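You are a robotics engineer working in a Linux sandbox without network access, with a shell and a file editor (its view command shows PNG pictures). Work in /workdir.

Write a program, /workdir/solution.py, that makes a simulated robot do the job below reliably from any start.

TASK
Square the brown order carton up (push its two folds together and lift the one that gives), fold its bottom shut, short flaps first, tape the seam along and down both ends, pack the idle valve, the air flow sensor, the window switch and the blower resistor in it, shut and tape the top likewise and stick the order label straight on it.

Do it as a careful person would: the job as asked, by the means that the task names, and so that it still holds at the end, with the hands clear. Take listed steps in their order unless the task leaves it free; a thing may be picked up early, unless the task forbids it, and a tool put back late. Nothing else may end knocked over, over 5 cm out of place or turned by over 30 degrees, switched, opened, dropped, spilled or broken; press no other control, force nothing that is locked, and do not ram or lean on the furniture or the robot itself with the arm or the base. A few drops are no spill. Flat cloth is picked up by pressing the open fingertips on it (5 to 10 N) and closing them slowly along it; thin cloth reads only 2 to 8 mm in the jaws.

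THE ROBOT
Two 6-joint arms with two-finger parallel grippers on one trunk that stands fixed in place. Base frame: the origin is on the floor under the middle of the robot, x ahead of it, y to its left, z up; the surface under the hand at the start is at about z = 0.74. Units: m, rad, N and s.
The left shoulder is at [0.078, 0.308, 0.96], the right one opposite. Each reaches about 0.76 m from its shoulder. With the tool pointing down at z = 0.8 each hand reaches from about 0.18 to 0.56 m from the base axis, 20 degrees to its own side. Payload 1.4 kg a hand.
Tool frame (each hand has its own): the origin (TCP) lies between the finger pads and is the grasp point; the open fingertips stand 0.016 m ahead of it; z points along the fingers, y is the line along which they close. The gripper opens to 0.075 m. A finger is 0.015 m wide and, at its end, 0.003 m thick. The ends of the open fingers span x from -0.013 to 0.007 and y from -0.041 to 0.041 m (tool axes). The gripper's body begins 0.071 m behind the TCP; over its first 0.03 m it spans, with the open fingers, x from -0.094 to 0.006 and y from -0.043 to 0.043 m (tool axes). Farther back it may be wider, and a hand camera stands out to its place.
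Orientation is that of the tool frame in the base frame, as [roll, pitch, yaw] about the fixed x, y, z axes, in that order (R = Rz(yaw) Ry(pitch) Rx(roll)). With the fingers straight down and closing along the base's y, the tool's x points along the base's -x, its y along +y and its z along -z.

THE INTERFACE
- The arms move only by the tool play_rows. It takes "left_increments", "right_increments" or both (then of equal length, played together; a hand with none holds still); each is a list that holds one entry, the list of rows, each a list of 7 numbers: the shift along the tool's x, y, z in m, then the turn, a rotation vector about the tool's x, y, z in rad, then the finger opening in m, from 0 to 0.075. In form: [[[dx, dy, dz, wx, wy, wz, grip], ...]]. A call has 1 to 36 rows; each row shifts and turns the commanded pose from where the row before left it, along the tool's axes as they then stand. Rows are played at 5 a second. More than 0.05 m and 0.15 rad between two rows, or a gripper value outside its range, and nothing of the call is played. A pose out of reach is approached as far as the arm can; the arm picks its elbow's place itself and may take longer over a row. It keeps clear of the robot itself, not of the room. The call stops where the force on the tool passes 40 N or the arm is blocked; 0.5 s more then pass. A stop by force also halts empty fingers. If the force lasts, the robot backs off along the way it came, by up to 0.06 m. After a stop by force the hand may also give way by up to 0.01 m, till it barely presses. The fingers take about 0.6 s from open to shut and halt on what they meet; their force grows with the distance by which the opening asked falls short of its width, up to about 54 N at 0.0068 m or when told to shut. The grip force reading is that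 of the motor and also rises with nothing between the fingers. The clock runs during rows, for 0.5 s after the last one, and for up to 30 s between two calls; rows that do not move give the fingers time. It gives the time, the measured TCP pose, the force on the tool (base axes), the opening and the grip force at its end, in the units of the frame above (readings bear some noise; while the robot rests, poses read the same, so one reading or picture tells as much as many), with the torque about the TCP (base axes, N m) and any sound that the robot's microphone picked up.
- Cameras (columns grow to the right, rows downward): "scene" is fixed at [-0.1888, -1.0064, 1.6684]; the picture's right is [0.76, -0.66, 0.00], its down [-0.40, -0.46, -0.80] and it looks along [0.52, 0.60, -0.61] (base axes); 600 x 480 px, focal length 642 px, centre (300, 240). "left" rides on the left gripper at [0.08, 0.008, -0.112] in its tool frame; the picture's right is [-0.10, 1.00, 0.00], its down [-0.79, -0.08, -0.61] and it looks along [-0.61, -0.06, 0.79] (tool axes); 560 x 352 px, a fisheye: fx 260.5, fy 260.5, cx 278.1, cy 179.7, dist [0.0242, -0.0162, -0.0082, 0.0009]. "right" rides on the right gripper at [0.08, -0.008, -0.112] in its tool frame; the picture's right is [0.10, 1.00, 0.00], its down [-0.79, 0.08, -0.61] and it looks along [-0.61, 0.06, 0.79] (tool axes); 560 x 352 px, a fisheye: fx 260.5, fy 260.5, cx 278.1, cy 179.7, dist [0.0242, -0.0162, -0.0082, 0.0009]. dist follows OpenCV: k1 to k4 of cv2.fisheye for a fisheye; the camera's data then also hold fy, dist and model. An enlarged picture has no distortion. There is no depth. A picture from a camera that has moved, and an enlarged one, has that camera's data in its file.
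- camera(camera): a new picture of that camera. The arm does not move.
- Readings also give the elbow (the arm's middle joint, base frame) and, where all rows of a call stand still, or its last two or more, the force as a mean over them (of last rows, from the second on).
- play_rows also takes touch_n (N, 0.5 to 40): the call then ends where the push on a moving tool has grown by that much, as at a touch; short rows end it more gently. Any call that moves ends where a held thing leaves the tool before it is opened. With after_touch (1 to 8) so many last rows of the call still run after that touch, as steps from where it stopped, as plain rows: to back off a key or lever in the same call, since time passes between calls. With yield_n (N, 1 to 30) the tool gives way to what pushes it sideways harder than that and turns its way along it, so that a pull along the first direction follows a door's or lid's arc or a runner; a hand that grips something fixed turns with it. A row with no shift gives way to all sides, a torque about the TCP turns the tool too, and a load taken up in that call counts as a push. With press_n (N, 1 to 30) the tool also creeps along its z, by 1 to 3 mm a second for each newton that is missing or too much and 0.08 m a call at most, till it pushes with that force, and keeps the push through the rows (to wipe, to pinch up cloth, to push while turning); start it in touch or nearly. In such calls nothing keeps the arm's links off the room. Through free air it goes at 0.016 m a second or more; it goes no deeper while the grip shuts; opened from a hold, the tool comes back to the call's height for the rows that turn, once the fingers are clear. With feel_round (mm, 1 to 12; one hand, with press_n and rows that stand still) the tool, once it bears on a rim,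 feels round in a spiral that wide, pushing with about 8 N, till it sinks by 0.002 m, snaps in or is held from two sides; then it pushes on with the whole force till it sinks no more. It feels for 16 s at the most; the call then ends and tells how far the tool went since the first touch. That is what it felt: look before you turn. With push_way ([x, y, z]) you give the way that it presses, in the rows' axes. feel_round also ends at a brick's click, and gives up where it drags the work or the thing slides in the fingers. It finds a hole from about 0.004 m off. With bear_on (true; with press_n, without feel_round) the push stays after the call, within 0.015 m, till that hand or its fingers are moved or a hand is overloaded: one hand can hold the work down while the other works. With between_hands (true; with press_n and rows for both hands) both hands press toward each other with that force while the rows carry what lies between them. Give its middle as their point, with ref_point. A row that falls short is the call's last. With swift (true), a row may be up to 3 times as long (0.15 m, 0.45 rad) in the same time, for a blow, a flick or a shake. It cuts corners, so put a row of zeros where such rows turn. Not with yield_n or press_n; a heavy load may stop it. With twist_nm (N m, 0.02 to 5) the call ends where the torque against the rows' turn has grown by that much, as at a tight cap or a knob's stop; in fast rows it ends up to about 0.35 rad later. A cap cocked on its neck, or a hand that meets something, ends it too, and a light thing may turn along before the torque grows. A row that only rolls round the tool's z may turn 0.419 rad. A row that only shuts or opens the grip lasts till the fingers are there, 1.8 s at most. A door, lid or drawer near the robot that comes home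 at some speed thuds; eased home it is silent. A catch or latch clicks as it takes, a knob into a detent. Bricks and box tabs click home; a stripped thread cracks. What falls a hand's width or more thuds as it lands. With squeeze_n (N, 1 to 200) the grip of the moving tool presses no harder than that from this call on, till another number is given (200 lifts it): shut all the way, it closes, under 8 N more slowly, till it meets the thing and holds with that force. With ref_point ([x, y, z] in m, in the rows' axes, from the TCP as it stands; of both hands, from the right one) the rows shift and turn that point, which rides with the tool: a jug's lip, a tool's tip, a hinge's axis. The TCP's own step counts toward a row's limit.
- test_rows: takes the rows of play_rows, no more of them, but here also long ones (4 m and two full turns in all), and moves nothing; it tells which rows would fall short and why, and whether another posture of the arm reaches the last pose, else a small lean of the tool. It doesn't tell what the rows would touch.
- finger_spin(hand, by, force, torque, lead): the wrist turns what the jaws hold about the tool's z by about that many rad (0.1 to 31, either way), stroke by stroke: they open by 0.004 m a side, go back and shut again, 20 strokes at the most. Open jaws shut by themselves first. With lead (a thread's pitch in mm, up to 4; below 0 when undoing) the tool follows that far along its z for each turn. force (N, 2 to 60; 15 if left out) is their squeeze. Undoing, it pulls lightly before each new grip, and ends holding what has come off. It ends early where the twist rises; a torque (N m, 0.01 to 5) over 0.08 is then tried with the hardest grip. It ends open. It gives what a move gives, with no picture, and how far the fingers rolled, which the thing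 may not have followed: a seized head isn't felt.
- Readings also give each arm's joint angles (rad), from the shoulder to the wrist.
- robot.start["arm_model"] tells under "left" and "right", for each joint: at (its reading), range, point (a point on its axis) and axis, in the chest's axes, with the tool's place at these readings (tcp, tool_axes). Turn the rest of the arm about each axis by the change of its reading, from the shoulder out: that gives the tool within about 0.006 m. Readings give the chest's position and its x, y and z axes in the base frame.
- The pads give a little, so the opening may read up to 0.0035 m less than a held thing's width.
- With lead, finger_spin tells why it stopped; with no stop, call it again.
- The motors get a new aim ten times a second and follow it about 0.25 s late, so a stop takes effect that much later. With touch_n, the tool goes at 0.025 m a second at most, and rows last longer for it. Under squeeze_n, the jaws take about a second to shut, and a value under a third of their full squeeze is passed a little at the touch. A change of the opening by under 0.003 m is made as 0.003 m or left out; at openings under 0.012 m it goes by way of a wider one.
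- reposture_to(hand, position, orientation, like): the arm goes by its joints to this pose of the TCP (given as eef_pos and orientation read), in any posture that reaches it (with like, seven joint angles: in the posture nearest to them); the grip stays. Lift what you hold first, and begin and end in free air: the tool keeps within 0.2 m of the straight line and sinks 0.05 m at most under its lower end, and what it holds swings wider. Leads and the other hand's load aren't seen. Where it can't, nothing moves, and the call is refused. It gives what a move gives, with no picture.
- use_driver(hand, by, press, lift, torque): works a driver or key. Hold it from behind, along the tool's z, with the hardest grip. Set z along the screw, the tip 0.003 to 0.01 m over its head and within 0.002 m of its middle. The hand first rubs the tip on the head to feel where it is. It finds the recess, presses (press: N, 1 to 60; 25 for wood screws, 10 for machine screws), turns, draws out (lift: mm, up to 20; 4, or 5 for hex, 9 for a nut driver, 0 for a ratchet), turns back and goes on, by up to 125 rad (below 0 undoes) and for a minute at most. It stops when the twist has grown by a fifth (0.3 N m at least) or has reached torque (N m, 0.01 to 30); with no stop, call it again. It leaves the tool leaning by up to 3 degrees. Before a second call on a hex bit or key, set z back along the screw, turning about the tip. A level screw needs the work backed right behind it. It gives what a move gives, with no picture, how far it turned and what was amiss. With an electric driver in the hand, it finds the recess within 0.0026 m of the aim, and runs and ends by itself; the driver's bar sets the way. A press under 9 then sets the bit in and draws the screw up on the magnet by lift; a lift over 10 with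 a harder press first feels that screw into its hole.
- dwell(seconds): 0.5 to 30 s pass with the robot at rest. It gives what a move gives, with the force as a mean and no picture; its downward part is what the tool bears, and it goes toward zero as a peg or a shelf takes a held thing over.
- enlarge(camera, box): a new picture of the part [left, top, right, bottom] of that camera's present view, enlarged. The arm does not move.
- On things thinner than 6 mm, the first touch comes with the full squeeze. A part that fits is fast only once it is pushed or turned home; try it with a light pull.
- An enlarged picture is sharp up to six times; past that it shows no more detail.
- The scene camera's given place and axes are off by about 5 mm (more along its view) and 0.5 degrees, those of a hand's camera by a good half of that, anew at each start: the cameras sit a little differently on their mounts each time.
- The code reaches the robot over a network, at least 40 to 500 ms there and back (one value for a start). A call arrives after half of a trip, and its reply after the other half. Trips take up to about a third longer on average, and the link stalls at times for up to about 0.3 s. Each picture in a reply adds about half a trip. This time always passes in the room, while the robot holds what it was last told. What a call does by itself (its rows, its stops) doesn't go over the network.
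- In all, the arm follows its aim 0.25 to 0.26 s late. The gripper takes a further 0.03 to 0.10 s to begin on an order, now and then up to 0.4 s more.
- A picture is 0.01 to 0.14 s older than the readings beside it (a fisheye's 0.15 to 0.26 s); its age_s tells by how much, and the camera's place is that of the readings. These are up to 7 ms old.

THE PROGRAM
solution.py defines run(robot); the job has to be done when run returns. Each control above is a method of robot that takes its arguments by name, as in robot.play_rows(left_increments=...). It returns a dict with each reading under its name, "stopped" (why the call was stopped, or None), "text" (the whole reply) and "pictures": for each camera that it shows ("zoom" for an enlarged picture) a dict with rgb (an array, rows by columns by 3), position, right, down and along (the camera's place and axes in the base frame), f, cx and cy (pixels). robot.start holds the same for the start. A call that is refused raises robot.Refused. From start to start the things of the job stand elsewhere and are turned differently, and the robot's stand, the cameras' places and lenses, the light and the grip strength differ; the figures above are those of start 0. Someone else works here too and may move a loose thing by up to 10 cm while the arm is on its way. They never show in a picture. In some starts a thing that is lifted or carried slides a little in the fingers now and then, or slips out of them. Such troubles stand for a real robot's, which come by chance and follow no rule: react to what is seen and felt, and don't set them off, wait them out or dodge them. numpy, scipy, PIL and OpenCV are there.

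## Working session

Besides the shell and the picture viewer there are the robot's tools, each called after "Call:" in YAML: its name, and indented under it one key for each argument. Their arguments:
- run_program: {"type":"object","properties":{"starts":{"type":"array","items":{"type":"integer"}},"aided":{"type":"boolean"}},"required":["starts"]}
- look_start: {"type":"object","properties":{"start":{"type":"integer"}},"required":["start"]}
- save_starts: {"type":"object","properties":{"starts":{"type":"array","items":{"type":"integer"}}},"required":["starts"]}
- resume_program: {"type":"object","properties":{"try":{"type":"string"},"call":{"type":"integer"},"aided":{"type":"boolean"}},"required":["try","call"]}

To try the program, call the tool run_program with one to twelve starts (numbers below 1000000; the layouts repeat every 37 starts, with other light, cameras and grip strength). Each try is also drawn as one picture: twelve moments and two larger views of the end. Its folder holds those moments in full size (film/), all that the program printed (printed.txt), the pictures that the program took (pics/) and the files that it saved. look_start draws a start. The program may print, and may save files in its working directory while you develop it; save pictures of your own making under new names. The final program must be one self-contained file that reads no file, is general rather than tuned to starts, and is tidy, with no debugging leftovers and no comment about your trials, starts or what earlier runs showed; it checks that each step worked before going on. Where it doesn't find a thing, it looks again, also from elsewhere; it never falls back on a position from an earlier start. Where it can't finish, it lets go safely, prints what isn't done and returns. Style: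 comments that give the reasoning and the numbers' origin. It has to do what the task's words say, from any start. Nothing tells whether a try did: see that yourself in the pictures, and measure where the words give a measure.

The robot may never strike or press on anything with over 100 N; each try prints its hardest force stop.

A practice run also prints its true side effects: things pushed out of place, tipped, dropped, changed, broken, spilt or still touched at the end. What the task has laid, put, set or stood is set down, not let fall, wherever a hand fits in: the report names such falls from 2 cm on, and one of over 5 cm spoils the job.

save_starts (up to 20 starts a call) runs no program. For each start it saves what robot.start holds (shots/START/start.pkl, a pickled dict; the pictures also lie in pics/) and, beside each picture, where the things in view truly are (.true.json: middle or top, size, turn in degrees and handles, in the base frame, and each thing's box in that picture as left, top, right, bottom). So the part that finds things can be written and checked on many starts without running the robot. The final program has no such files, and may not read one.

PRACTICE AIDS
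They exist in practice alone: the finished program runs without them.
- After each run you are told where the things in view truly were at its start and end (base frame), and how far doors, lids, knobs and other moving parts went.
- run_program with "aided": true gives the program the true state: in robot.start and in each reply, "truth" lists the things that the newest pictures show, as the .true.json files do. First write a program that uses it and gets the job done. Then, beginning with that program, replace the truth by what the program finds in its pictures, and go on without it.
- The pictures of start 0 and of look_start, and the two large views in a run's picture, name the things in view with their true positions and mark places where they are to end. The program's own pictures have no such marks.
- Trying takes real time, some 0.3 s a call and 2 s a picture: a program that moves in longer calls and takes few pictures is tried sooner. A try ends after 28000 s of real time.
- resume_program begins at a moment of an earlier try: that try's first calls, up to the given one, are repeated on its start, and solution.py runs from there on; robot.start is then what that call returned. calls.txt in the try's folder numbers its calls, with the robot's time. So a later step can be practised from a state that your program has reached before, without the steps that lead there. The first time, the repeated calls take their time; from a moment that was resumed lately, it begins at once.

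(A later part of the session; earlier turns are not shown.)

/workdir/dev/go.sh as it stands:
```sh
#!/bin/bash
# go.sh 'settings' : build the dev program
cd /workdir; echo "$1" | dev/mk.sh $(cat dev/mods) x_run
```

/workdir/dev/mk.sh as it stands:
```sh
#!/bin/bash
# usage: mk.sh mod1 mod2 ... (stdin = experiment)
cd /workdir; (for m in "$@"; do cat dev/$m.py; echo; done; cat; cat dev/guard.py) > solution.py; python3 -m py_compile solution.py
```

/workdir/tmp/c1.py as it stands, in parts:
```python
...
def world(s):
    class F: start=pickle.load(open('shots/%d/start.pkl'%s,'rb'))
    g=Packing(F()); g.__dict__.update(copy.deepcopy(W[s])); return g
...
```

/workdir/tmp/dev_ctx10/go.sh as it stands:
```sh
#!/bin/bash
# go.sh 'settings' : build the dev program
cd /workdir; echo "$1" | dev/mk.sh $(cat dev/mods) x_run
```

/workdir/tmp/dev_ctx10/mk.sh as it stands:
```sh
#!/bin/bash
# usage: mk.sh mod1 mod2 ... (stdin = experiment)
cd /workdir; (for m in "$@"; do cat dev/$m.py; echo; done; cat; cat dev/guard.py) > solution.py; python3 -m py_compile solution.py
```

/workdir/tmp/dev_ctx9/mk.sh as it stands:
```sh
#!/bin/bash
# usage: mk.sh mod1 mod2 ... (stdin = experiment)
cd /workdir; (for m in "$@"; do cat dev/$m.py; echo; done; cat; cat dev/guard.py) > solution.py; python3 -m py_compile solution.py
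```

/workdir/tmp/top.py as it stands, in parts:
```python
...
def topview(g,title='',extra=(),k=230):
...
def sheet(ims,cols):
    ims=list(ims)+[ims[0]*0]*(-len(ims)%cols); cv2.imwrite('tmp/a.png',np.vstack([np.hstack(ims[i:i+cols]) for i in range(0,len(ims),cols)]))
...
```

```bash
cd /workdir && cat dev/m_tape.py dev/m_find.py
```

```text
# ------------------------------------------------------------------ taping

ROLLING = 7.0                                 # N; the tape takes from about 4 N on
RIPS = 14                                     # one for each 0.025 of tape that takes: two on each end and ten along the seam


def gun_grip(slant, rolled=False, along=-0.052):
    """The tool in the gun's frame: on the handle, slant degrees to it, and if rolled with the camera towards the nose."""
    return pose((along, HANDLE_Y, -0.003), frame_zy(rot(Y, slant) @ X, -Y if rolled else Y))


def gun_at(along, height, lean):
    """The gun in the carton's frame, its roller over the seam, its handle leaning towards the near end."""
    R = frame_zx(-Y, rot(Y, -lean) @ -Z)
    return held_at((along, 0, height), R, ROLLER)


# Where the roller goes, as place along the seam, height over it and the handle's lean: up the far end,
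# along the seam and down the near end. There the handle has to lean over, or the roll would meet the carton.
OFF_WALL, OFF_TOP = LONG / 2 + CARD + ROLLER_RADIUS, CARD / 2 + ROLLER_RADIUS
UP = [(OFF_WALL, -0.037, 0), (OFF_WALL, -0.01, 5)]
ALONG = [(0.112, OFF_TOP, 15), (0.04, OFF_TOP, 20), (-0.02, OFF_TOP, 24), (-0.07, OFF_TOP, 32), (-0.115, OFF_TOP, 40)]
DOWN = [(-OFF_WALL, -0.014, 52), (-OFF_WALL, -0.034, 52)]
OUTERMOST = [(0.165, -0.037, 0), (0.138, 0.025, 12), (-0.15, 0.022, 52), (-0.137, -0.06, 52), (-0.142, -0.06, 27), (-0.17, -0.04, 32)]
CUT = (42, 36, 31, 27, 23)                    # as the handle is raised, the blade meets the tape at about 36 degrees
TAPING_GRIP = gun_grip(75, True)
PLAIN_GRIPS = np.array([gun_grip(slant, False, along) for along in (-0.052, -0.085, -0.12) for slant in (75, 90, 60, 45, 32)])


def gun_load(grip):
    return np.c_[at(inv(grip), GUN_BALLS[:, :3]), GUN_BALLS[:, 3]]


class Taping(Carrying):

    def taping_costs(self, frames):
        """How hard the taping is with the carton in each frame. The left arm has to pass the gun on the
        seam's left, so the seam points about at its shoulder, and the right arm must not come round the far end."""
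        left, right = (np.linalg.inv(frames) @ (*FOOT[side], 1) for side in SIDES)
        costs = over(length(left[:, :2]) - 0.62, 0.06) + over(-left[:, 1], 0.07) + over(right[:, 0] + 0.1, 0.04)
        poses = frames[costs < 30, None] @ [gun_at(*station) @ TAPING_GRIP for station in UP + ALONG[::4] + DOWN + OUTERMOST]
        costs[costs < 30] += self.strain(RIGHT, poses, self.boxes("carton", "gun"), opening=0.022, alone=True, load=gun_load(TAPING_GRIP)[2:])[1].max(1)
        return np.minimum(costs, 30) + over(0.07 - self.room_round(frames, hull(self.carton.height)), 0.035)

    def working_costs(self, frames):
        """The same, if the carton drifts as it does while its flaps are folded: by some 0.02 and 6 degrees."""
        return np.mean([self.taping_costs(frames @ standing(0, y, yaw, 0)) for y, yaw in product((-0.015, 0.015), (-4, 8))], 0)

    def workplace(self):
        """Where the carton stands best, and the cost there."""
        places = self.places(range(-80, 1, 5))[0]
        places = places[np.argsort(self.taping_costs(places))[:300]]
        costs = self.working_costs(places) + 2 * remoteness(places, self.carton.frame)
        note(self, RIGHT, [places[costs.argmin()] @ gun_at(*UP[0]) @ TAPING_GRIP], [costs.min()])
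        return places[costs.argmin()], costs.min()

    def to_workplace(self, costs_of):
        for attempt in range(9):
            now = costs_of(self.carton.frame[None])[0] if self.carton.frame[2, 2] > 0.5 else np.inf
            print('  work cost %.1f' % now)
            if now < 1.2:
                return
            goal, best = self.workplace()
            if now < 1.2 * best + 0.8 + 0.3 * attempt:
                return
            self.move_towards(goal)
        raise Failed("the carton cannot be brought within reach")

    def fold_flaps(self):
        """Once one long flap is down, it holds both short ones."""
        for attempt in range(6):
            if self.carton.folded[RIGHT] >= 45:
                if self.fold_long_flap(LEFT):
                    return
                continue
            self.to_workplace(self.working_costs)
            for edge in ENDS:
                self.stroke_flap(edge)
                self.find_carton(**{edge: 60 if self.carton.folded[edge] == 0 else 80})
            self.squeeze_crease(FAR, 160, 4 + 5 * attempt)
            self.find_carton(far=90)
            self.to_workplace(self.working_costs)
            save(self, 'short%d' % self.packed)
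            if self.fold_long_flap(RIGHT):
                self.carton.folded[NEAR] = 85
        raise Failed("the long flaps do not fold")

    def look_for_gun(self):
        points = np.vstack(corners_of(gun_boxes(self.gun)))
        views = []
        self.make_room(RIGHT)
        for again in range(5):
            views.append(self.look_at(RIGHT, points, 0.3 + 0.05 * again, again))
            with suppress(Failed):
                if again and self.find_gun(views[-2:]):
                    return
        raise Failed("the tape gun is not in sight")

    def grip_costs(self, places, grips):
        """For the gun lying in each place, how hard each grip is."""
        poses = (places[:, None] @ grips).reshape(-1, 4, 4)
        costs = [self.strain(RIGHT, pose(z * Z) @ poses, self.boxes("gun"), touching=6, opening=0.06, alone=True)[1] for z in (0, 0.05)]
        return np.maximum(*costs).reshape(len(places), -1) + 0.07 * np.arange(len(grips))

    def shift_gun(self, place):
        costs = self.grip_costs(np.array([self.gun, place]), PLAIN_GRIPS).max(0)
        note(self, RIGHT, [self.gun @ PLAIN_GRIPS[costs.argmin()]], [costs.min()])
        self.take_gun(PLAIN_GRIPS[costs.argmin()])
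        self.lay_gun(place)
        self.look_for_gun()

    def shifting_costs(self, places):
        """How hard it is to lay the gun in each place, with a grip that also suits it where it lies."""
        taking = self.grip_costs(self.gun[None], PLAIN_GRIPS)[0]
        best = np.argsort(taking)[:3]
        return np.maximum(self.grip_costs(places, PLAIN_GRIPS[best]), taking[best]).min(1)

    def lay_gun_ready(self):
        """For taping the hand has to hold the gun the other way round, which the wrist seldom allows where it lies.
        So it is first laid down turned, well clear of the carton. If its handle is out of reach, a push on its nose swings that in."""
        for _ in range(3):
            if self.shifting_costs(self.gun[None])[0] > 3.5:
                nose, turn = self.solids["gun"][1], wrap(heading(self.gun[:3, 3] - FOOT[RIGHT]) - heading(self.gun[:3, 0]))
                self.shove(self.gun, nose, 0.06, self.gun @ standing(0, 0, np.clip(turn, -35, 35), 0), [nose])
                self.look_for_gun()
        places = all_standing(np.arange(0.27, 0.6, 0.03), np.arange(-0.78, -0.35, 0.03), range(0, 101, 10), self.gun[2, 3])
        corners = at_each(places, np.vstack(corners_of(gun_boxes(pose()))))
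        room = {name: np.min([box.distance(corners).min(1) for box in boxes], 0) for name, boxes in self.solids.items() if boxes and name != "gun"}
        costs = (self.grip_costs(places, TAPING_GRIP[None])[:, 0] + self.shifting_costs(places) + 2 * remoteness(places, self.gun)
                 + over(0.02 - within(self.outline, corners).min(1), 0.03) + over(0.17 - room["carton"], 0.06)
                 + over(0.05 - np.min([*room.values()], 0), 0.02))
        note(self, RIGHT, [places[costs.argmin()] @ TAPING_GRIP], [costs.min()])
        self.shift_gun(places[costs.argmin()])

    def clear_gun(self):
        """It is picked up early if it cramps the hand that lifts the fold."""
        if self.plan_opening(self.flat)[3] > 1.3 and min(box.distance(at(self.flat, FOLDS[1])) for box in self.solids["gun"]) < 0.12:
            self.look_for_gun()
            self.lay_gun_ready()

    def fetch_gun(self):
        self.look_for_gun()
        if self.grip_costs(self.gun[None], TAPING_GRIP[None])[0, 0] > 1.5:
            self.lay_gun_ready()
        self.take_gun(TAPING_GRIP)

    def return_gun(self):
        """To where it lay, or as near to that as the arm reaches."""
        places = self.gun_home @ all_standing((0, -0.02, 0.02), (0, -0.02, 0.02), (0, -10, 10, -20, 20), 0)
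        self.look_for_gun()
        for _ in range(3):
            place = places[(self.shifting_costs(places) + 20 * remoteness(places, self.gun_home)).argmin()]
            if np.less(apart(self.gun, place), (0.012, 0.1)).all():
                return
            self.shift_gun(place)
        raise Failed("the tape gun is not back in its place")

    def take_gun(self, grip):
        arm, T = self.arm[RIGHT], self.gun @ grip
        self.go(RIGHT, pose(0.05 * Z) @ T, 0.06)
        handle = Patch(self.look(RIGHT), "red", T[:3, 3], 0.15).under([at(self.gun, GUN_SHAPE[1])])
        print('  handle %.2f' % agreement(handle), np.abs(handle).sum())
        if agreement(handle) < -0.1:
            raise Missed("the tape gun has been moved")
        self.line({RIGHT: T}, pace=0.012)
        self.settle(RIGHT)
        self.grasp(RIGHT, (0.018, 0.026), 200)
        self.gun_hold, into_tool = grip, inv(grip)
        arm.weight, arm.weight_at, arm.push_at = GUN_WEIGHT, at(into_tool, GUN_BALANCE), at(into_tool, ROLLER)
        arm.load = gun_load(grip)
        del self.solids["gun"]
        self.line({RIGHT: pose(0.03 * Z) @ T}, pace=0.012)
        gun_error(self)

    def lay_gun(self, place):
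        self.make_room(RIGHT)
        self.set_down(RIGHT, [pose(z * Z) @ place @ self.gun_hold for z in (0.045, 0)])
        self.gun, self.solids["gun"] = place, gun_boxes(place)

    def rolling(self, station):
        return self.carton.frame @ gun_at(*station) @ self.gun_hold

    def holding_pose(self, options, opening, stations, lift):
        boxes = self.boxes("carton") + self.carton.boxes(left=90, right=90, near=90, far=90)
        return self.beside(LEFT, options, lift, boxes, opening, [*map(self.rolling, stations)])

    def hold_flaps(self):
        """The long flaps spring back to 45 degrees. The open left hand presses them shut, one with each finger."""
        along, skew, lean, turned = grid((-0.08, -0.06, -0.04), range(-20, 21, 10), range(-30, 61, 5), (1, -1)).T
        way, lean = arm_plane(np.radians(skew)), np.radians(lean)[:, None]
        R = frame_zy(np.sin(lean) * way[0] - np.cos(lean) * Z, turned[:, None] * way[1])
        T = self.holding_pose(self.carton.frame @ held_at(along[:, None] * X + CARD / 2 * Z, R), OPEN, UP + ALONG[:2], 0.06)
        self.go(LEFT, pose(0.07 * Z) @ T, OPEN)
        self.settle(LEFT)
        self.line({LEFT: T}, pace=0.008, push={LEFT: -10 * Z})
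        self.stay([LEFT], 4, push={LEFT: -16 * Z})
        self.carton.folded = dict.fromkeys(INWARD, 90)
        self.expect(self.carton)

    def hold_beside(self):
        """The shut left hand on the left flap, near its wall."""
        spots = at(self.carton.frame, grid((-0.06, -0.02, 0.02), (0.055, 0.068), [CARD / 2]))
        options = np.concatenate([held_at(spot, attitudes(LEFT, spot, range(10, 61, 5), rolls=range(-90, 91, 30))) for spot in spots])
        T = self.holding_pose(options, 0, ALONG[1:] + DOWN + [(-0.14, -0.06, 27)], 0.025)
        self.line({LEFT: pose(0.03 * Z) @ self.arm[LEFT].aim}, pace=0.006, push={LEFT: 0 * Z})
        self.go(LEFT, pose(0.025 * Z) @ T, 0)
        self.line({LEFT: T}, pace=0.006)
        self.stay([LEFT], 5, push={LEFT: -16 * Z})

    def roller(self):
        """Where it is, in the carton's frame."""
        return at(inv(self.carton.frame) @ self.arm[RIGHT].tool, self.arm[RIGHT].push_at)

    def press_on(self, station, push):
        self.line({RIGHT: self.rolling(station)}, pace=0.005)
        self.stay([RIGHT], 4, push={RIGHT: self.carton.frame[:3, :3] @ push})
        gun_error(self)

    def roll(self, *stations):
        """The drag bends the wrist aside, by about 0.006 for each newton. So the hand pushes back towards the seam."""
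        for station in stations:
            back = np.clip(-self.roller()[1] / 0.006, -2, 2) * self.carton.frame[:3, 1]
            self.line({RIGHT: self.rolling(station)}, pace=0.005, push={RIGHT: self.arm[RIGHT].push + back})
            gun_error(self)

    def swing(self, *stations):
        """Round a corner through the air, for the roller would jump off the edge."""
        self.line({RIGHT: self.rolling(stations[0])}, pace=0.003, push={RIGHT: 0 * Z})
        self.line({RIGHT: [*map(self.rolling, stations[1:])]}, pace=0.008)

    def lay_strip(self):
        """The tape rips off its roll as it takes, and snaps when it is cut. Tells whether one whole strip was heard."""
        self.hold_flaps(); save(self, 'held%d' % self.packed)
        self.go(RIGHT, self.rolling((0.165, *UP[0][1:])))
        self.settle(RIGHT)
        self.heard = ""
        self.press_on(UP[0], -6 * X)
        self.roll(UP[1])
        # The touch tells where the ends are; the joints give unseen by 0.005 under this push.
        self.carton.frame = self.carton.frame @ pose(np.clip(self.roller()[0] - OFF_WALL + 0.006, -0.015, 0.025) * X)
        self.swing((0.14, 0, 8), (0.138, 0.025, 12), (0.112, 0.028, 15))
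        self.press_on(ALONG[0], -ROLLING * Z)
        self.roll(ALONG[1])
        self.hold_beside()
        self.roll(*ALONG[2:])
        self.swing((-0.12, 0.025, 42), (-0.145, 0.022, 52), (-0.15, -0.014, 52))
        wanted = max(self.heard.count("rip") + 2, RIPS)
        self.press_on(DOWN[0], 6 * X)
        self.roll(DOWN[1])
        depth = DOWN[-1][1]
        for _ in range(7):
            if self.heard.count("rip") < wanted and "snap" not in self.heard:
                depth -= 0.006
                self.line({RIGHT: self.rolling((-OFF_WALL, depth, 52))}, rest=1)
        gun_error(self)
        for k, lean in enumerate(CUT):
            self.line({RIGHT: self.rolling((-OFF_WALL - 0.0015 * k, depth - 0.003 * (k + 1), lean))}, pace=0.006, rest=1)
            gun_error(self)
            if self.heard.endswith("snap"):
                break
        self.swing((-0.155, depth - 0.01, 32), (-0.17, -0.04, 32))
        self.line({LEFT: pose(0.04 * Z) @ self.arm[LEFT].aim}, pace=0.006, push={LEFT: 0 * Z})
        return max(strip.count("rip") for strip in self.heard.split("snap")) >= RIPS

    def tape_seam(self):
        """The tape only takes within half its width of the seam. After a broken strip the gun is aimed a little aside."""
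        for aside in (0, 0.007, -0.007, 0):
            self.to_workplace(self.taping_costs)
            self.fetch_gun(); save(self, 'gun%d' % self.packed)
            sprung, whole = self.carton.moved(), False
            self.carton.frame = self.carton.frame @ pose(aside * Y)
            try:
                whole = self.lay_strip()
                self.lay_gun(self.gun)
            except Missed as trouble:
                print('MISSED', trouble)
                self.let_go()
            if self.find_carton([sprung]) > 0.3 and self.carton.folded[LEFT] == 90 and whole:
                self.taped, self.carton.shear = True, 0
                return
        raise Failed("the tape does not take")

# ------------------------------------------------------------------ finding the things

CELL = 0.004
GROUND = np.stack(np.meshgrid(np.arange(0.1, 1.1, CELL), np.arange(-1, 0.7, CELL), 0, indexing="ij"), -1)[:, :, 0]


def fused(views, stuff, height):
    """What the views say, from -1 to 1, about each cell of a level sheet. Near and steep views count most."""
    points, total, weight = GROUND + height * Z, 0, 1e-3
    for view in views:
        way = points - view.frame[:3, 3]
        evidence = view.sample(view.evidence(stuff), points) * (way[..., 2] / length(way) ** 2) ** 2
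        total, weight = total + evidence, weight + np.abs(evidence)
    return total / weight


def blobs(mask, thinnest):
    """The cells of each connected patch, the largest first."""
    size = int(thinnest / CELL) | 1
    mask = cv2.morphologyEx(np.uint8(mask), cv2.MORPH_OPEN, cv2.getStructuringElement(cv2.MORPH_ELLIPSE, (size, size)))
    count, labels = cv2.connectedComponents(mask, connectivity=4)
    return sorted((GROUND[labels == k][:, :2] for k in range(1, count)), key=len, reverse=True)


def rectangle(cells):
    """Middle, heading of the longer side, and both sides of the tightest rectangle."""
    middle, sides, angle = cv2.minAreaRect(np.float32(cells))
    return np.array([*middle, angle + 90 * (sides[0] < sides[1])]), np.sort(sides)[::-1]


def likest(found, sides, name):
    """The patch that is most like a rectangle with these sides."""
    misfits = [length(rectangle(cells)[1] / sides - 1) for cells in found]
    if min(misfits, default=1) > 0.45:
        raise Failed("the %s is not in sight" % name)
    return found[np.argmin(misfits)]


def within(outline, points):
    """How far points lie inside a convex outline that runs anticlockwise."""
    inward = unit(np.roll(outline, -1, 0) - outline) @ [[0, 1], [-1, 0]]
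    return (points[..., :2] @ inward.T - dot(outline, inward)).min(-1)


class Finding(Seeing):

    outline = carton = None                   # the table's outline, and the carton once it is open
    taped, packed = False, 0                  # the bottom, and how many parts

    def look(self, side):
        view = super().look(side)
        if self.outline is not None:
            view.mark_table(self.outline, self.table)
        return view

    def find_all(self):
        views = self.survey()
        self.find_table(views)
        self.find_flat(views, level=0.008)
        self.find_sheet(views)
        self.find_gun(views)
        self.find_label(views)
        self.gun_home = self.gun
        if not self.find_parts(views, 4) and not self.look_for_parts(4, self.parts + [self.label]):
            raise Failed("not all four parts are in sight")

    def expect(self, carton):
        self.carton, self.solids["carton"] = carton, carton.boxes()

    def view_carton(self, again):
        """Pictures from each hand that has the carton in sight; a free hand goes to look if none has it whole."""
        points = np.vstack(corners_of(self.solids["carton"]))
        shares = {side: self.share_seen(side, arm.aim[None], points)[0] for side, arm in self.arm.items()}
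        views = []
        if again or max(shares.values()) < 0.8:
            side = RIGHT if again % 2 and not len(self.arm[RIGHT].load) else LEFT
            views.append(self.look_at(side, points, 0.38, again))
            del shares[side]
        return views + [self.look(side) for side in shares if shares[side] > 0.4]

    def fit_carton(self, patches, carton, shear):
        for spread in ((0.012, 0.012, 4, shear), (0.05, 0.05, 15, shear), (0.006, 0.006, 3, shear)):
            change, match = fit(patches, lambda *move: corners_of(carton.moved(*move).boxes()), np.zeros(4), spread)
            carton = carton.moved(*change)
            if match > 0.95 and length(change[:2]) < 0.025:
                break
        return sum(patch.under(corners_of(carton.boxes())).sum() for patch in patches), match, carton

    def gapes(self, views, carton):
        """For a carton just turned over: 1 if its opening is as unevenly lit as an inside (by 0.3 and more), -1 if as evenly as a wall."""
        opening = at(carton.frame, grid(np.linspace(-0.1, 0.1, 20), np.linspace(-0.065, 0.065, 14), [-carton.height]))
        lights = [view.sample(np.where(view.hidden, np.nan, view.light), opening[None], np.nan) for view in views]
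        spreads = [np.ptp(np.nanpercentile(light, (15, 85))) for light in lights if np.isfinite(light).sum() > 60]
        return np.clip((max(spreads, default=0.2) - 0.2) / 0.1, -1, 1) * (carton.frame[2, 2] < -0.5)

    def find_carton(self, rivals=(), shear=2.5, **folded):
        """Put right where the carton stands and, till it is taped, how far it is out of square. Rivals are other ways it may be.
        Gives how well its tape is seen, from -1 to 1."""
        self.carton.folded.update(folded)
        self.solids["carton"] = [box for carton in (self.carton, *rivals) for box in carton.boxes()]
        for again in range(3):
            views = self.view_carton(again)
            for view in views:
                view.hide_boxes(self.boxes("carton", "sheet", "trunk"), nearer=length(self.carton.middle - view.frame[:3, 3]) + 0.08)
            patches = patches_of(views, "card", self.carton.middle, 0.25)
            fits = [self.fit_carton(patches, carton, 0 if self.taped else shear) for carton in (self.carton, *rivals)]
            # Its outline is much the same whichever side it lies on, but its tape and its opening tell.
            strips = [Patch(view, "tape", self.carton.middle, 0.25) for view in views if min(self.carton.folded.values()) == 90]
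            tapes = [np.concatenate([[0], *(strip.under(carton.tape(strip.frame[:3, 3])) for strip in strips)]) for _, _, carton in fits]
            scores = np.array([area * (1 + 0.06 * self.gapes(views, carton)) + tape.sum() for (area, _, carton), tape in zip(fits, tapes)])
            best = scores.argmax() if scores.max() > scores[0] + 0.012 * abs(fits[0][0]) else 0
            _, match, carton = fits[best]
            seen(self, views, carton, match); (rivals or strips) and print('  rivals', [(round(f[0]), round(t.sum()), round(agreement(t), 2)) for f, t in zip(fits, tapes)])
            if match > 0.88 - 0.04 * again:
                self.expect(carton)
                return agreement(tapes[best])
        raise Failed("the carton does not stand as it should")

    def find_table(self, views):
        blue = [cells for cells in blobs(fused(views, "thing", self.table) < -0.6, 0.03) if len(cells) * CELL ** 2 > 0.02]
        if not blue:
            raise Failed("the table is not in sight")
        self.outline = cv2.approxPolyDP(cv2.convexHull(np.float32(np.vstack(blue))), 0.008, True)[:, 0]
        self.on_table = within(self.outline, GROUND) > 0.004
        for view in views:
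            view.mark_table(self.outline, self.table)

    def find_flat(self, views, level=0.0):
        """The flat carton, and from it the table's height where the views allow that."""
        cells = likest(blobs((fused(views, "card", self.table + 0.01) > 0.3) & self.on_table, 0.1), (0.41, 0.27), "flat carton")
        guess = np.r_[rectangle(cells)[0], self.table]
        # The dark slots between the flaps lie 0.035 from the middle, away from the fold that gives.
        slots = grid(np.arange(-0.045, -0.025, 0.001), (-0.11, -0.09, -0.07, 0.07, 0.09, 0.11), [0.012]).reshape(-1, 6, 3)
        contrast = np.array([[np.ptp(view.sample(np.where(view.hidden, np.nan, view.light), at(standing(*guess), slots * (way, 1, 1)), np.nan), 0)
                              for view in views] for way in (1, -1)])
        guess[2] += 180 * (np.nanmedian(contrast[1]) > np.nanmedian(contrast[0]))
        found, _ = fit(patches_of(views, "card", guess[[0, 1, 3]], 0.27, 8),
                       lambda *place: corners_of(flat_boxes(standing(*place) @ pose(-SHORT / 2 * X))), guess, (0.006, 0.006, 1.5, level))
        self.table, self.flat = found[3], standing(*found) @ pose(-SHORT / 2 * X)
        self.solids["carton"] = flat_boxes(self.flat)

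    def find_sheet(self, views):
        white = blobs((fused(views, "paper", self.table + 0.01) > 0.5) & self.on_table, 0.02)
        if not white:
            raise Failed("the instruction sheet is not in sight")
        # Its foot is the longest edge that faces the robot.
        hull = cv2.approxPolyDP(cv2.convexHull(np.float32(white[0])), 0.015, True)[:, 0]
        edges = np.roll(hull, -1, 0) - hull
        k = edges[:, 1].argmin()
        foot = standing(*(hull[k] + edges[k] / 2), heading(edges[k]) + 90, self.table)
        found, _ = fit(patches_of(views, "paper", at(foot, (0.07, 0, 0.13)), 0.3),
                       lambda *place: corners_of(sheet_boxes(foot @ standing(*place, 0))[:1]), np.zeros(3), (0.01, 0.02, 2))
        self.solids["sheet"] = sheet_boxes(foot @ standing(*found, 0))

    def find_gun(self, views):
        height = self.table + GUN_HALF
        brown = self.solids["sheet"][:1] + self.solids["carton"]
        clear = np.min([box.distance(GROUND + self.table * Z) for box in brown], 0) > 0.012
        for view in views:
            view.hide_boxes(brown)
        cells = likest(blobs(cv2.dilate(np.uint8((fused(views, "gun", height) > 0.3) & self.on_table & clear), np.ones((3, 3))), 0.012),
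                       (0.28, 0.13), "tape gun")
        # The roll is its thickest part, and what is red beside that is the handle.
        roll = cells[(cdist(cells[::3], cells[::3]) < ROLL_RADIUS).sum(1).argmax() * 3]
        red = roll - GROUND[fused(views, "red", height) > 0.3][:, :2]
        yaw = heading(red[np.abs(length(red) - 0.14) < 0.055].sum(0)) - 11
        guess = np.r_[roll - (rot(Z, yaw) @ ROLL)[:2], yaw]
        found, match = fit(patches_of(views, "gun", (*guess[:2], height), 0.19),
                           lambda *place: [at(standing(*place, height), solid) for solid in GUN_SHAPE], guess, (0.012, 0.012, 6))
        self.gun = standing(*found, height)
        self.solids["gun"] = gun_boxes(self.gun)
        seen_gun(self, views, match)
        return match > 0.5

    def find_label(self, views):
        height = self.table + FEEDER_HEIGHT
        guess = rectangle(likest(blobs((fused(views, "paper", height) > 0) & self.on_table, 0.04), LABEL[:2], "label"))[0]
        found, _ = fit(patches_of(views, "paper", (*guess[:2], height), 0.1),
                       lambda *place: [Box(standing(*place, height), -LABEL / 2, LABEL / 2).corners()], guess, (0.004, 0.004, 3))
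        # The feeder hands the label out towards the worker.
        self.label = standing(*found[:2], wrap(found[2], 180), height)
        self.solids["feeder"] = feeder_boxes(self.label)

    def expect_parts(self, parts):
        self.parts, self.solids["parts"] = list(parts), [*map(part_box, parts)]

    def find_parts(self, views, count):
        """Whatever else lies on the table and has a part's size. Tells whether there are that many."""
        height, found = self.table + PART[2] / 2, []
        known = self.boxes("trunk", "parts")
        for view in views:
            view.hide_boxes(known + [Box(self.label, -LABEL / 2, LABEL / 2)])
        clear = np.min([box.distance(GROUND + height * Z) for box in known], 0) > 0.008
        for cells in blobs((fused(views, "part", height) > 0.4) & self.on_table & clear, 0.012):
            sides = rectangle(cells)[1]
            if 0.0006 < len(cells) * CELL ** 2 < 0.009 and (sides > (0.04, 0.016)).all() and min(length(cells[0] - FOOT[side][:2]) for side in SIDES) < 0.85:
                # Two parts that nearly touch make one patch.
                shares = cv2.kmeans(np.float32(cells), 1 + int(sides[0] > 0.105), None, (cv2.TERM_CRITERIA_MAX_ITER, 20, 0), 3,
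                                    cv2.KMEANS_PP_CENTERS)[1][:, 0]
                for own in (cells[shares == k] for k in set(shares)):
                    found.append(self.fit_part(views, standing(*own.mean(0), heading(np.linalg.eigh(np.cov(own.T))[1][:, 1]), self.table)))
        seen_parts(self, views, found)
        self.expect_parts([part for part, match in sorted(found, key=lambda fitted: -fitted[1])[:count] if match > 0.2])
        return len(self.parts) == count

    def look_for_parts(self, count, near):
        """Round the places where parts were last known to be."""
        points = at_each(np.array(near), 0.07 * Box.SIGNS[::2] * (1, 1, 0)).reshape(-1, 3) * (1, 1, 0) + self.table * Z
        views = []
        for again in range(6):
            views.append(self.look_at(SIDES[again % 3 == 2], points, 0.4, again, self.boxes("trunk", "parts", "sheet", "gun")))
            if self.find_parts(views, count):
                return True
        return False

    def fit_part(self, views, guess, turned=12):
        found, match = fit(patches_of(views, "part", at(guess, PART[2] / 2 * Z), 0.075),
                           lambda x, y, yaw, *size: [part_box(guess @ standing(x, y, yaw, 0), size).corners()],
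                           np.r_[0, 0, 0, PART - 0.01 * Y], (0.004, 0.004, turned, 0.002, 0.005, 0.002))
        return guess @ standing(*found[:3], 0), match
```

```bash
cd /workdir && cat tmp/top.py tmp/e6.py dev/stubs.py dev/x_run.py; cat dev/m_carry.py
```

```text
exec(open('tmp/c1.py').read().split("if __name__")[0])
def topview(g,title='',extra=(),k=230):
    o=np.full((int(1.05*k),int(1.7*k),3),255,np.uint8)
    px=lambda P:np.int32(np.c_[(0.7-np.asarray(P)[...,1])*k,(1.0-np.asarray(P)[...,0])*k])
    cv2.fillPoly(o,[px(g.outline)],(245,225,205))
    col=dict(trunk=(90,90,90),carton=(60,110,160),gun=(0,0,220),sheet=(160,160,160),feeder=(0,0,0),parts=(0,140,0))
    for n,bs in g.solids.items():
        for b in bs: cv2.polylines(o,[cv2.convexHull(px(b.corners()))],True,col.get(n,(255,0,255)),1)
    for h in SIDES:
        c=px(FOOT[h][None])[0]; cv2.circle(o,tuple(map(int,c)),3,(0,0,0),-1); cv2.circle(o,tuple(map(int,c)),int(.6*k),(200,200,200),1)
    for P in extra: cv2.polylines(o,[cv2.convexHull(px(P))],True,(255,0,255),1)
    cv2.putText(o,title,(3,14),0,.5,(0,0,0)); return o
def sheet(ims,cols):
    ims=list(ims)+[ims[0]*0]*(-len(ims)%cols); cv2.imwrite('tmp/a.png',np.vstack([np.hstack(ims[i:i+cols]) for i in range(0,len(ims),cols)]))
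if __name__=='__main__': sheet([topview(world(s),str(s),k=215) for s in (2,10,17,20,23,25,29,36,11,5,24,27,28,4,7)],5)
exec(open('tmp/c1.py').read().split("if __name")[0])
import multiprocessing as mp
note=lambda *a:None
def one(s):
    g=world(s); g.expect_parts([pose((*b.frame[:2,3],g.table),b.frame[:3,:3]) for b in g.solids['parts']])
    a=g.pick_costs().min(2); parts=g.solids['parts']; g.solids['parts']=[]
    g.expect(Carton(g.flat @ pose((0, -WALL / 2, (SHORT + CARD) / 2), rot(X, 90)), WALL + FLAP)); site,c=g.workplace(); g.solids['parts']=parts
    c2=g.workplace()[1]
    g.expect(Carton(site,WALL+FLAP)); b=g.pick_costs().min(2)
    return '%d site %s %.1f/%.1f '%(s,site[:2,3].round(2),c,c2)+' | '.join('%s r%.2f off%d flat %.1f%s site %.1f'%(p[:2,3].round(2),length(p[:2,3]-FOOT[SIDES[a[:,k].argmin()]][:2]),abs(wrap(heading(p[:3,0])-heading(p[:3,3]-FOOT[SIDES[a[:,k].argmin()]]),180)),a[:,k].min(),'lr'[a[:,k].argmin()],b[:,k].min()) for k,p in enumerate(g.parts) if b[:,k].min()>2.5)
with mp.Pool(2) as p: print('\n'.join(p.map(one,range(37))))
def _find_all(self):
    self.__dict__.update(self.robot.world); self.eye=W['eye']; self.on_table=within(self.outline,GROUND)>.004
    for h,q in zip(SIDES,TOUR[-1]): self.arm[h].q=q.copy(); self.arm[h].grip=0; self.arm[h].sent=forward(h,q)
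    self.gun_home=self.gun; self.wait(.5); self.expect_parts([pose((*b.frame[:2,3],self.table),b.frame[:3,:3]) for b in self.solids['parts']])
Finding.find_all=_find_all
class NoView:
    def hide_boxes(self,*a,**k): pass
class Patch:
    def __init__(self,*a): pass
    def under(self,s): return np.ones(1000)
Finding.look=lambda self,side:NoView()
Finding.fit_part=lambda self,v,guess,t=0:(guess,1)
seen_parts=lambda *a:None
def _find_carton(self,rivals=(),shear=0,**k): self.carton.folded.update(k); self.expect(self.carton); self.view_carton(0); return 1
Finding.find_carton=_find_carton
def _fg(self,views): self.solids['gun']=gun_boxes(self.gun); return True
Finding.find_gun=_fg
_shove=Shoving.shove
def _sh(self,frame,thing,gyr,goal,own):
    r=_shove(self,frame,thing,gyr,goal,own); LOG.append('SHOVE%d'%(100*gyr))
    if frame is self.gun: self.gun=r
    self.expect_parts([r if p is frame else p for p in self.parts]); return r
Shoving.shove=_sh
Finding.find_flat=Finding.find_label=lambda self,views:None
patches_of=lambda *a,**k:[]
fit=lambda patches,model,guess,*a,**k:(np.asarray(guess,float),1)
def _grasp(self,side,widths,squeeze): self.set_grip(side,np.mean(widths),7); a=self.arm[side]; a.held,a.taken_at=a.gap,a.aim
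Arms.grasp=_grasp
_lay=Taping.lay_strip
Taping.lay_strip=lambda self:(_lay(self),True)[1]
_missed=Missed.__init__
def _m(self,*a): LOG.append('MISSED(%s in %s)'%(a[0][4:],'>'.join(f.name for f in traceback.extract_stack()[-6:-1] if f.name not in('persist','run','go','route','line')))); _missed(self,*a)
Missed.__init__=_m
def _lfp(self,count,near):
    if len(self.parts)<count: raise Failed('parts')
    return True
Finding.look_for_parts=_lfp
import builtins,traceback
if not DRY:
    _LOG=open('log.txt','w')
    def print(*a,**k): k.pop('file',0); builtins.print(*a,file=_LOG,flush=True,**k)
def run(robot):
    global TRACE
    TRACE=not DRY
    g=Job(robot); steps=g.steps(); k=FIRST
    if RESUME and not DRY: load(g,*RESUME); FIX(g)
    try:
        for k in range(0 if DRY else FIRST,LAST):
            print('== %d %s [%d] t=%.0f'%(k,steps[k][0],NCALL[0],g.readings['clock']))
            g.persist(steps[k][1]); save(g,'s%d'%(k+1) if k else 'found')
        builtins.print('DONE',LAST)
    except (Failed,robot.Refused) as e:
        if DRY: raise
        print(traceback.format_exc()); builtins.print('FAILED step',k,e)
    except Exception:
        print(traceback.format_exc()); raise
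    g.let_go(); DRY or box_true(g)
RESUME=None; FIRST=0; LAST=13; LIMIT=9000; FIX=lambda g:None

# ------------------------------------------------------------------ carrying and turning the carton

class Carrying(Folding):

    def places(self, yaws):
        """Frames in which the carton would stand on the table, and the room round each."""
        frames = all_standing(np.arange(0.3, 0.63, 0.02), np.arange(-0.5, 0.2, 0.025), yaws, self.table + self.carton.height)
        room = self.room_round(frames, hull(self.carton.height))
        return frames[room > 0.02], room[room > 0.02]

    def carried(self, place):
        """The carton's frames on its way to a place, in sixths, its lowest corner 0.025 over the table."""
        middle, points = pose(-WALL / 2 * Z), hull(self.carton.height).corners()
        frames = [between(self.carton.frame @ middle, place @ middle, t) @ inv(middle) for t in np.linspace(0, 1, 7)]
        return np.array([pose((self.table + 0.025 - at(frame, points)[:, 2].min()) * Z) @ frame for frame in frames] + [place])

    def pinches(self):
        """The best holds on the middle of a long flap, where a lift does not shear the carton. Of a lying carton
        it is the upper one; the jaws may meet it up to 45 degrees too steep, for they tip the carton up anyway."""
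        carton, found = self.carton, []
        lying = carton.frame[2, 2] < 0.5
        holds = grid((-0.025, 0, 0.025), range(-70, 71, 10), (1, -1))
        for side, edge, sixths in product(SIDES, SIDES, range(4 if lying else 1)):
            if carton.crease(edge)[2, 3] > self.table + 0.05:
                meets, grips = (astride(holds, carton, edge, 0, lean, FLAP - BITE) for lean in (-15 * sixths, 0))
                boxes = self.boxes("carton") + carton.boxes(**{edge: 180})
                costs = np.maximum(*(self.strain(side, pose(back * carton.frame[:3, 2]) @ meets, boxes, opening=0.045, alone=True)[1]
                                     for back in (0, 0.04)))
                costs += 10 * np.abs(holds[:, 0]) + (holds[:, 1] / 100) ** 2 + 0.1 * sixths ** 2
                found += [(costs[k], side, sixths, meets[k], inv(carton.frame) @ grips[k]) for k in np.argsort(costs)[:20]]
        return [pinch for pinch in found if pinch[0] < min(pinch[0] for pinch in found) + 2]

    def plan_carry(self, goal):
        """The hold and the way that bring the carton nearest to the goal."""
        carton, yaw = self.carton, heading(self.carton.frame[:3, 0])
        goal = goal @ pose(R=rot(Z, 180 * (goal[:3, 0] @ carton.frame[:3, 0] < 0)))
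        places = np.concatenate([[goal], self.places(yaw + np.arange(-60, 61, 20))[0]])
        shortfall, plans = remoteness(places, goal), []
        shortfall = 8 * shortfall + (shortfall > 0.005)
        for cost, side, sixths, meet, grip in self.pinches():
            room = inverse(side, pose(0.05 * Z) @ places @ grip)[1]
            for k in np.argsort(shortfall + over(0.2 - room, 0.12))[[0, 1, 5, 25, 125]]:
                frames = self.carried(places[k])[sixths:]
                worst = self.strain(side, frames @ grip, self.boxes("carton"), opening=0, alone=True)[1].max()
                cramped = over(0.025 - self.room_round(frames[1:], hull(carton.height), 1).min(), 0.015)
                plans.append((cost + worst + cramped + shortfall[k], side, meet, grip, frames))
        return min(plans, key=lambda plan: plan[0])

    def carry_towards(self, goal):
        """Take the carton by a long flap, stand it up if it lies, and carry it as near to the goal as one hold allows."""
        carton = self.carton
        cost, side, meet, grip, frames = self.plan_carry(goal)
        arm, askew = self.arm[side], apart(meet, carton.frame @ grip)[1]
        note(self, side, [meet, frames[-1] @ grip], [cost, 1000 + np.degrees(askew), 1000 + remoteness(frames[-1], goal)])
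        self.make_room(side)
        self.go(side, pose(0.04 * carton.frame[:3, 2]) @ meet, 0.045)
        self.settle(side, within=0.003)
        self.line({side: meet}, pace=0.012)
        # Jaws that meet the flap askew bend it up as they shut, so they rise meanwhile.
        gap = 2 * CARD + BITE * np.tan(askew)
        self.set_grip(side, gap, 2, squeeze_n=30)
        self.line({side: pose((FLAP - BITE) * np.sin(askew) * Z) @ meet}, pace=0.005, grip={side: (gap, 0)})
        self.grasp(side, (CARD / 4, 3 * CARD), 30)
        trace(self, side, 'pinch %.4f' % arm.gap)
        arm.weight = CARTON_WEIGHT
        try:
            self.line({side: list(frames[:-1] @ grip)}, pace=0.018)
            trace(self, side, 'over %.4f' % arm.gap)
            self.line({side: frames[-1] @ grip}, pace=0.008)
        finally:
            carton.frame = arm.tool @ inv(grip)
        arm.empty()
        self.set_grip(side, 0.04)
        self.line({side: pose(0.045 * Z) @ arm.aim})
        self.expect(Carton(frames[-1] @ pose(R=rot(Z, 180 * (frames[-1][:3, 0] @ goal[:3, 0] < 0))), carton.height, carton.shear, carton.folded))

    def move_towards(self, goal):
        if self.packed or self.carton.folded[RIGHT]:              # too heavy to hang by a flap, or without a standing one
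            return self.shove_carton(goal)
        try:
            self.carry_towards(goal)
            self.find_carton(shear=5)
        except Missed:
            self.find_fallen(2)

    def find_fallen(self, count):
        """It lies on one of that many sides."""
        self.carton, *rivals = self.carton.resting(self.table)[:count]
        self.expect(self.carton)
        self.let_go()
        self.find_carton(rivals, shear=5)

    def plan_turn(self, frame, pivot, goal):
        """Where the fingertips go on the short walls, the moves that they make together, and the cost."""
        start, end, axis = at(frame, pivot), at(goal, pivot), frame[:3, 0]
        reach = np.hypot(SHORT / 2 + CARD + abs(pivot[1]), self.carton.height + pivot[2])
        moves = [pose(), pose((*end[:2], self.table + reach + 0.015) - start), pose(end - start)]
        tips, costs = {}, []
        for side in SIDES:
            outward = axis * np.sign(axis[1] * FOOT[side][1])
            spot = start + (LONG / 2 + CARD) * outward
            R = attitudes(side, spot, range(-30, 81, 10), range(-70, 71, 10))
            R = R[rise(R, outward) > 8]
            # The carton swings round, so the hand keeps behind the whole plane of its wall.
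            balls = hand_balls(0)[6:]
            R = R[(((balls[:, :3] - TIP) @ np.swapaxes(R, 1, 2)) @ outward - balls[:, 3]).min(1) > 0.008]
            off = pose(0.025 * outward)
            tips[side], cost = self.easiest(side, poking(spot, R, outward), moves + [off, moves[-1] @ off], self.boxes("carton"),
                                            over(25 - rise(R, outward), 25), opening=0, alone=True)
            costs.append(cost)
        return tips, moves, max(costs)

    def quarter_turn(self, pivot, goal):
        """Two fingertips take the carton by its short walls, off its balance, and lift: it swings round under them."""
        carton, axis = self.carton, self.carton.frame[:3, 0]
        tips, moves, cost = self.plan_turn(carton.frame, pivot, goal)
        outward = {side: axis * np.sign(axis[1] * FOOT[side][1]) for side in SIDES}
        note(self, RIGHT, [tips[RIGHT]], [cost])
        self.go_both({side: pose(0.025 * outward[side]) @ tips[side] for side in SIDES})
        self.settle(*SIDES)
        self.line(tips, pace=0.005)
        self.stay(SIDES, 4, push={side: -5 * outward[side] for side in SIDES})
        for arm in self.arm.values():
            arm.weight, arm.weight_at = CARTON_WEIGHT / 2, TIP
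        self.line({side: moves[1] @ tips[side] for side in SIDES}, pace=0.006, rest=5)
        trace(self, LEFT, 'up'); trace(self, RIGHT, 'up'); TRACE and box_true(self)
        self.line({side: moves[2] @ tips[side] for side in SIDES}, pace=0.006)
        for arm in self.arm.values():
            arm.weight = 0
        self.stay(SIDES, 4, push=dict.fromkeys(SIDES, 0 * Z))
        self.line({side: pose(0.025 * outward[side]) @ moves[2] @ tips[side] for side in SIDES}, pace=0.012)
        self.expect(Carton(goal, carton.height, carton.shear, carton.folded))

    def onto_side(self, frame):
        """The pivot, level with the balance of the carton, that lays it on a long wall in its place, and how it then lies."""
        height = self.carton.height
        return (0, -0.06, -0.064), frame @ pose((0, height / 2, SHORT / 2 + CARD - height), rot(X, -90))

    def turning_cost(self, frame):
        return self.plan_turn(frame, *self.onto_side(frame))[2] + over(0.06 - self.room_round(frame[None], hull(self.carton.height))[0], 0.04)

    def turn_upright(self):
        """The taped bottom makes the carton stiff enough to be held between two fingertips. First it is shoved
        round until its ends face the two hands."""
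        for attempt in range(12):
            frame, height = self.carton.frame, self.carton.height
            if frame[2, 2] < -0.5:
                return self.expect(Carton(frame @ pose(-WALL * Z, rot(X, 180)), WALL + CARD / 2))
            if frame[2, 2] > 0.5:
                places, room = self.places(range(-95, -69, 5))
                places = places[np.argsort(over(0.08 - room, 0.04) + 8 * remoteness(places, frame))[:60:5]]
                goal = self.better_place(frame, places, self.turning_cost, 0.2 * 1.5 ** attempt)
                if goal is not None:
                    self.shove_carton(goal)
                    continue
                save(self, 'shoved')
                self.quarter_turn(*self.onto_side(frame))
            else:
                way = np.sign(frame[2, 1])
                self.quarter_turn((0, 0, 0.012 - WALL), frame @ pose((0, -way * (SHORT + CARD) / 2, -height / 2), rot(X, 90 * way)))
            self.find_carton(self.carton.resting(self.table)[1:])
        raise Failed("the carton cannot be turned over")
```

```bash
cd /workdir && dev/go.sh '' && python3 - <<'E'
exec(open('tmp/top.py').read().split("if __name__")[0].replace("read().split(\"if __name__\")","X") if False else open('tmp/top.py').read().rsplit("if __name__",1)[0])
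sheet([topview(world(s),str(s),k=230) for s in (0,3,4,7,16,25,27,29,31,35,5,10,23,33,32,34)],4)
E
```

```text
(no output)
```

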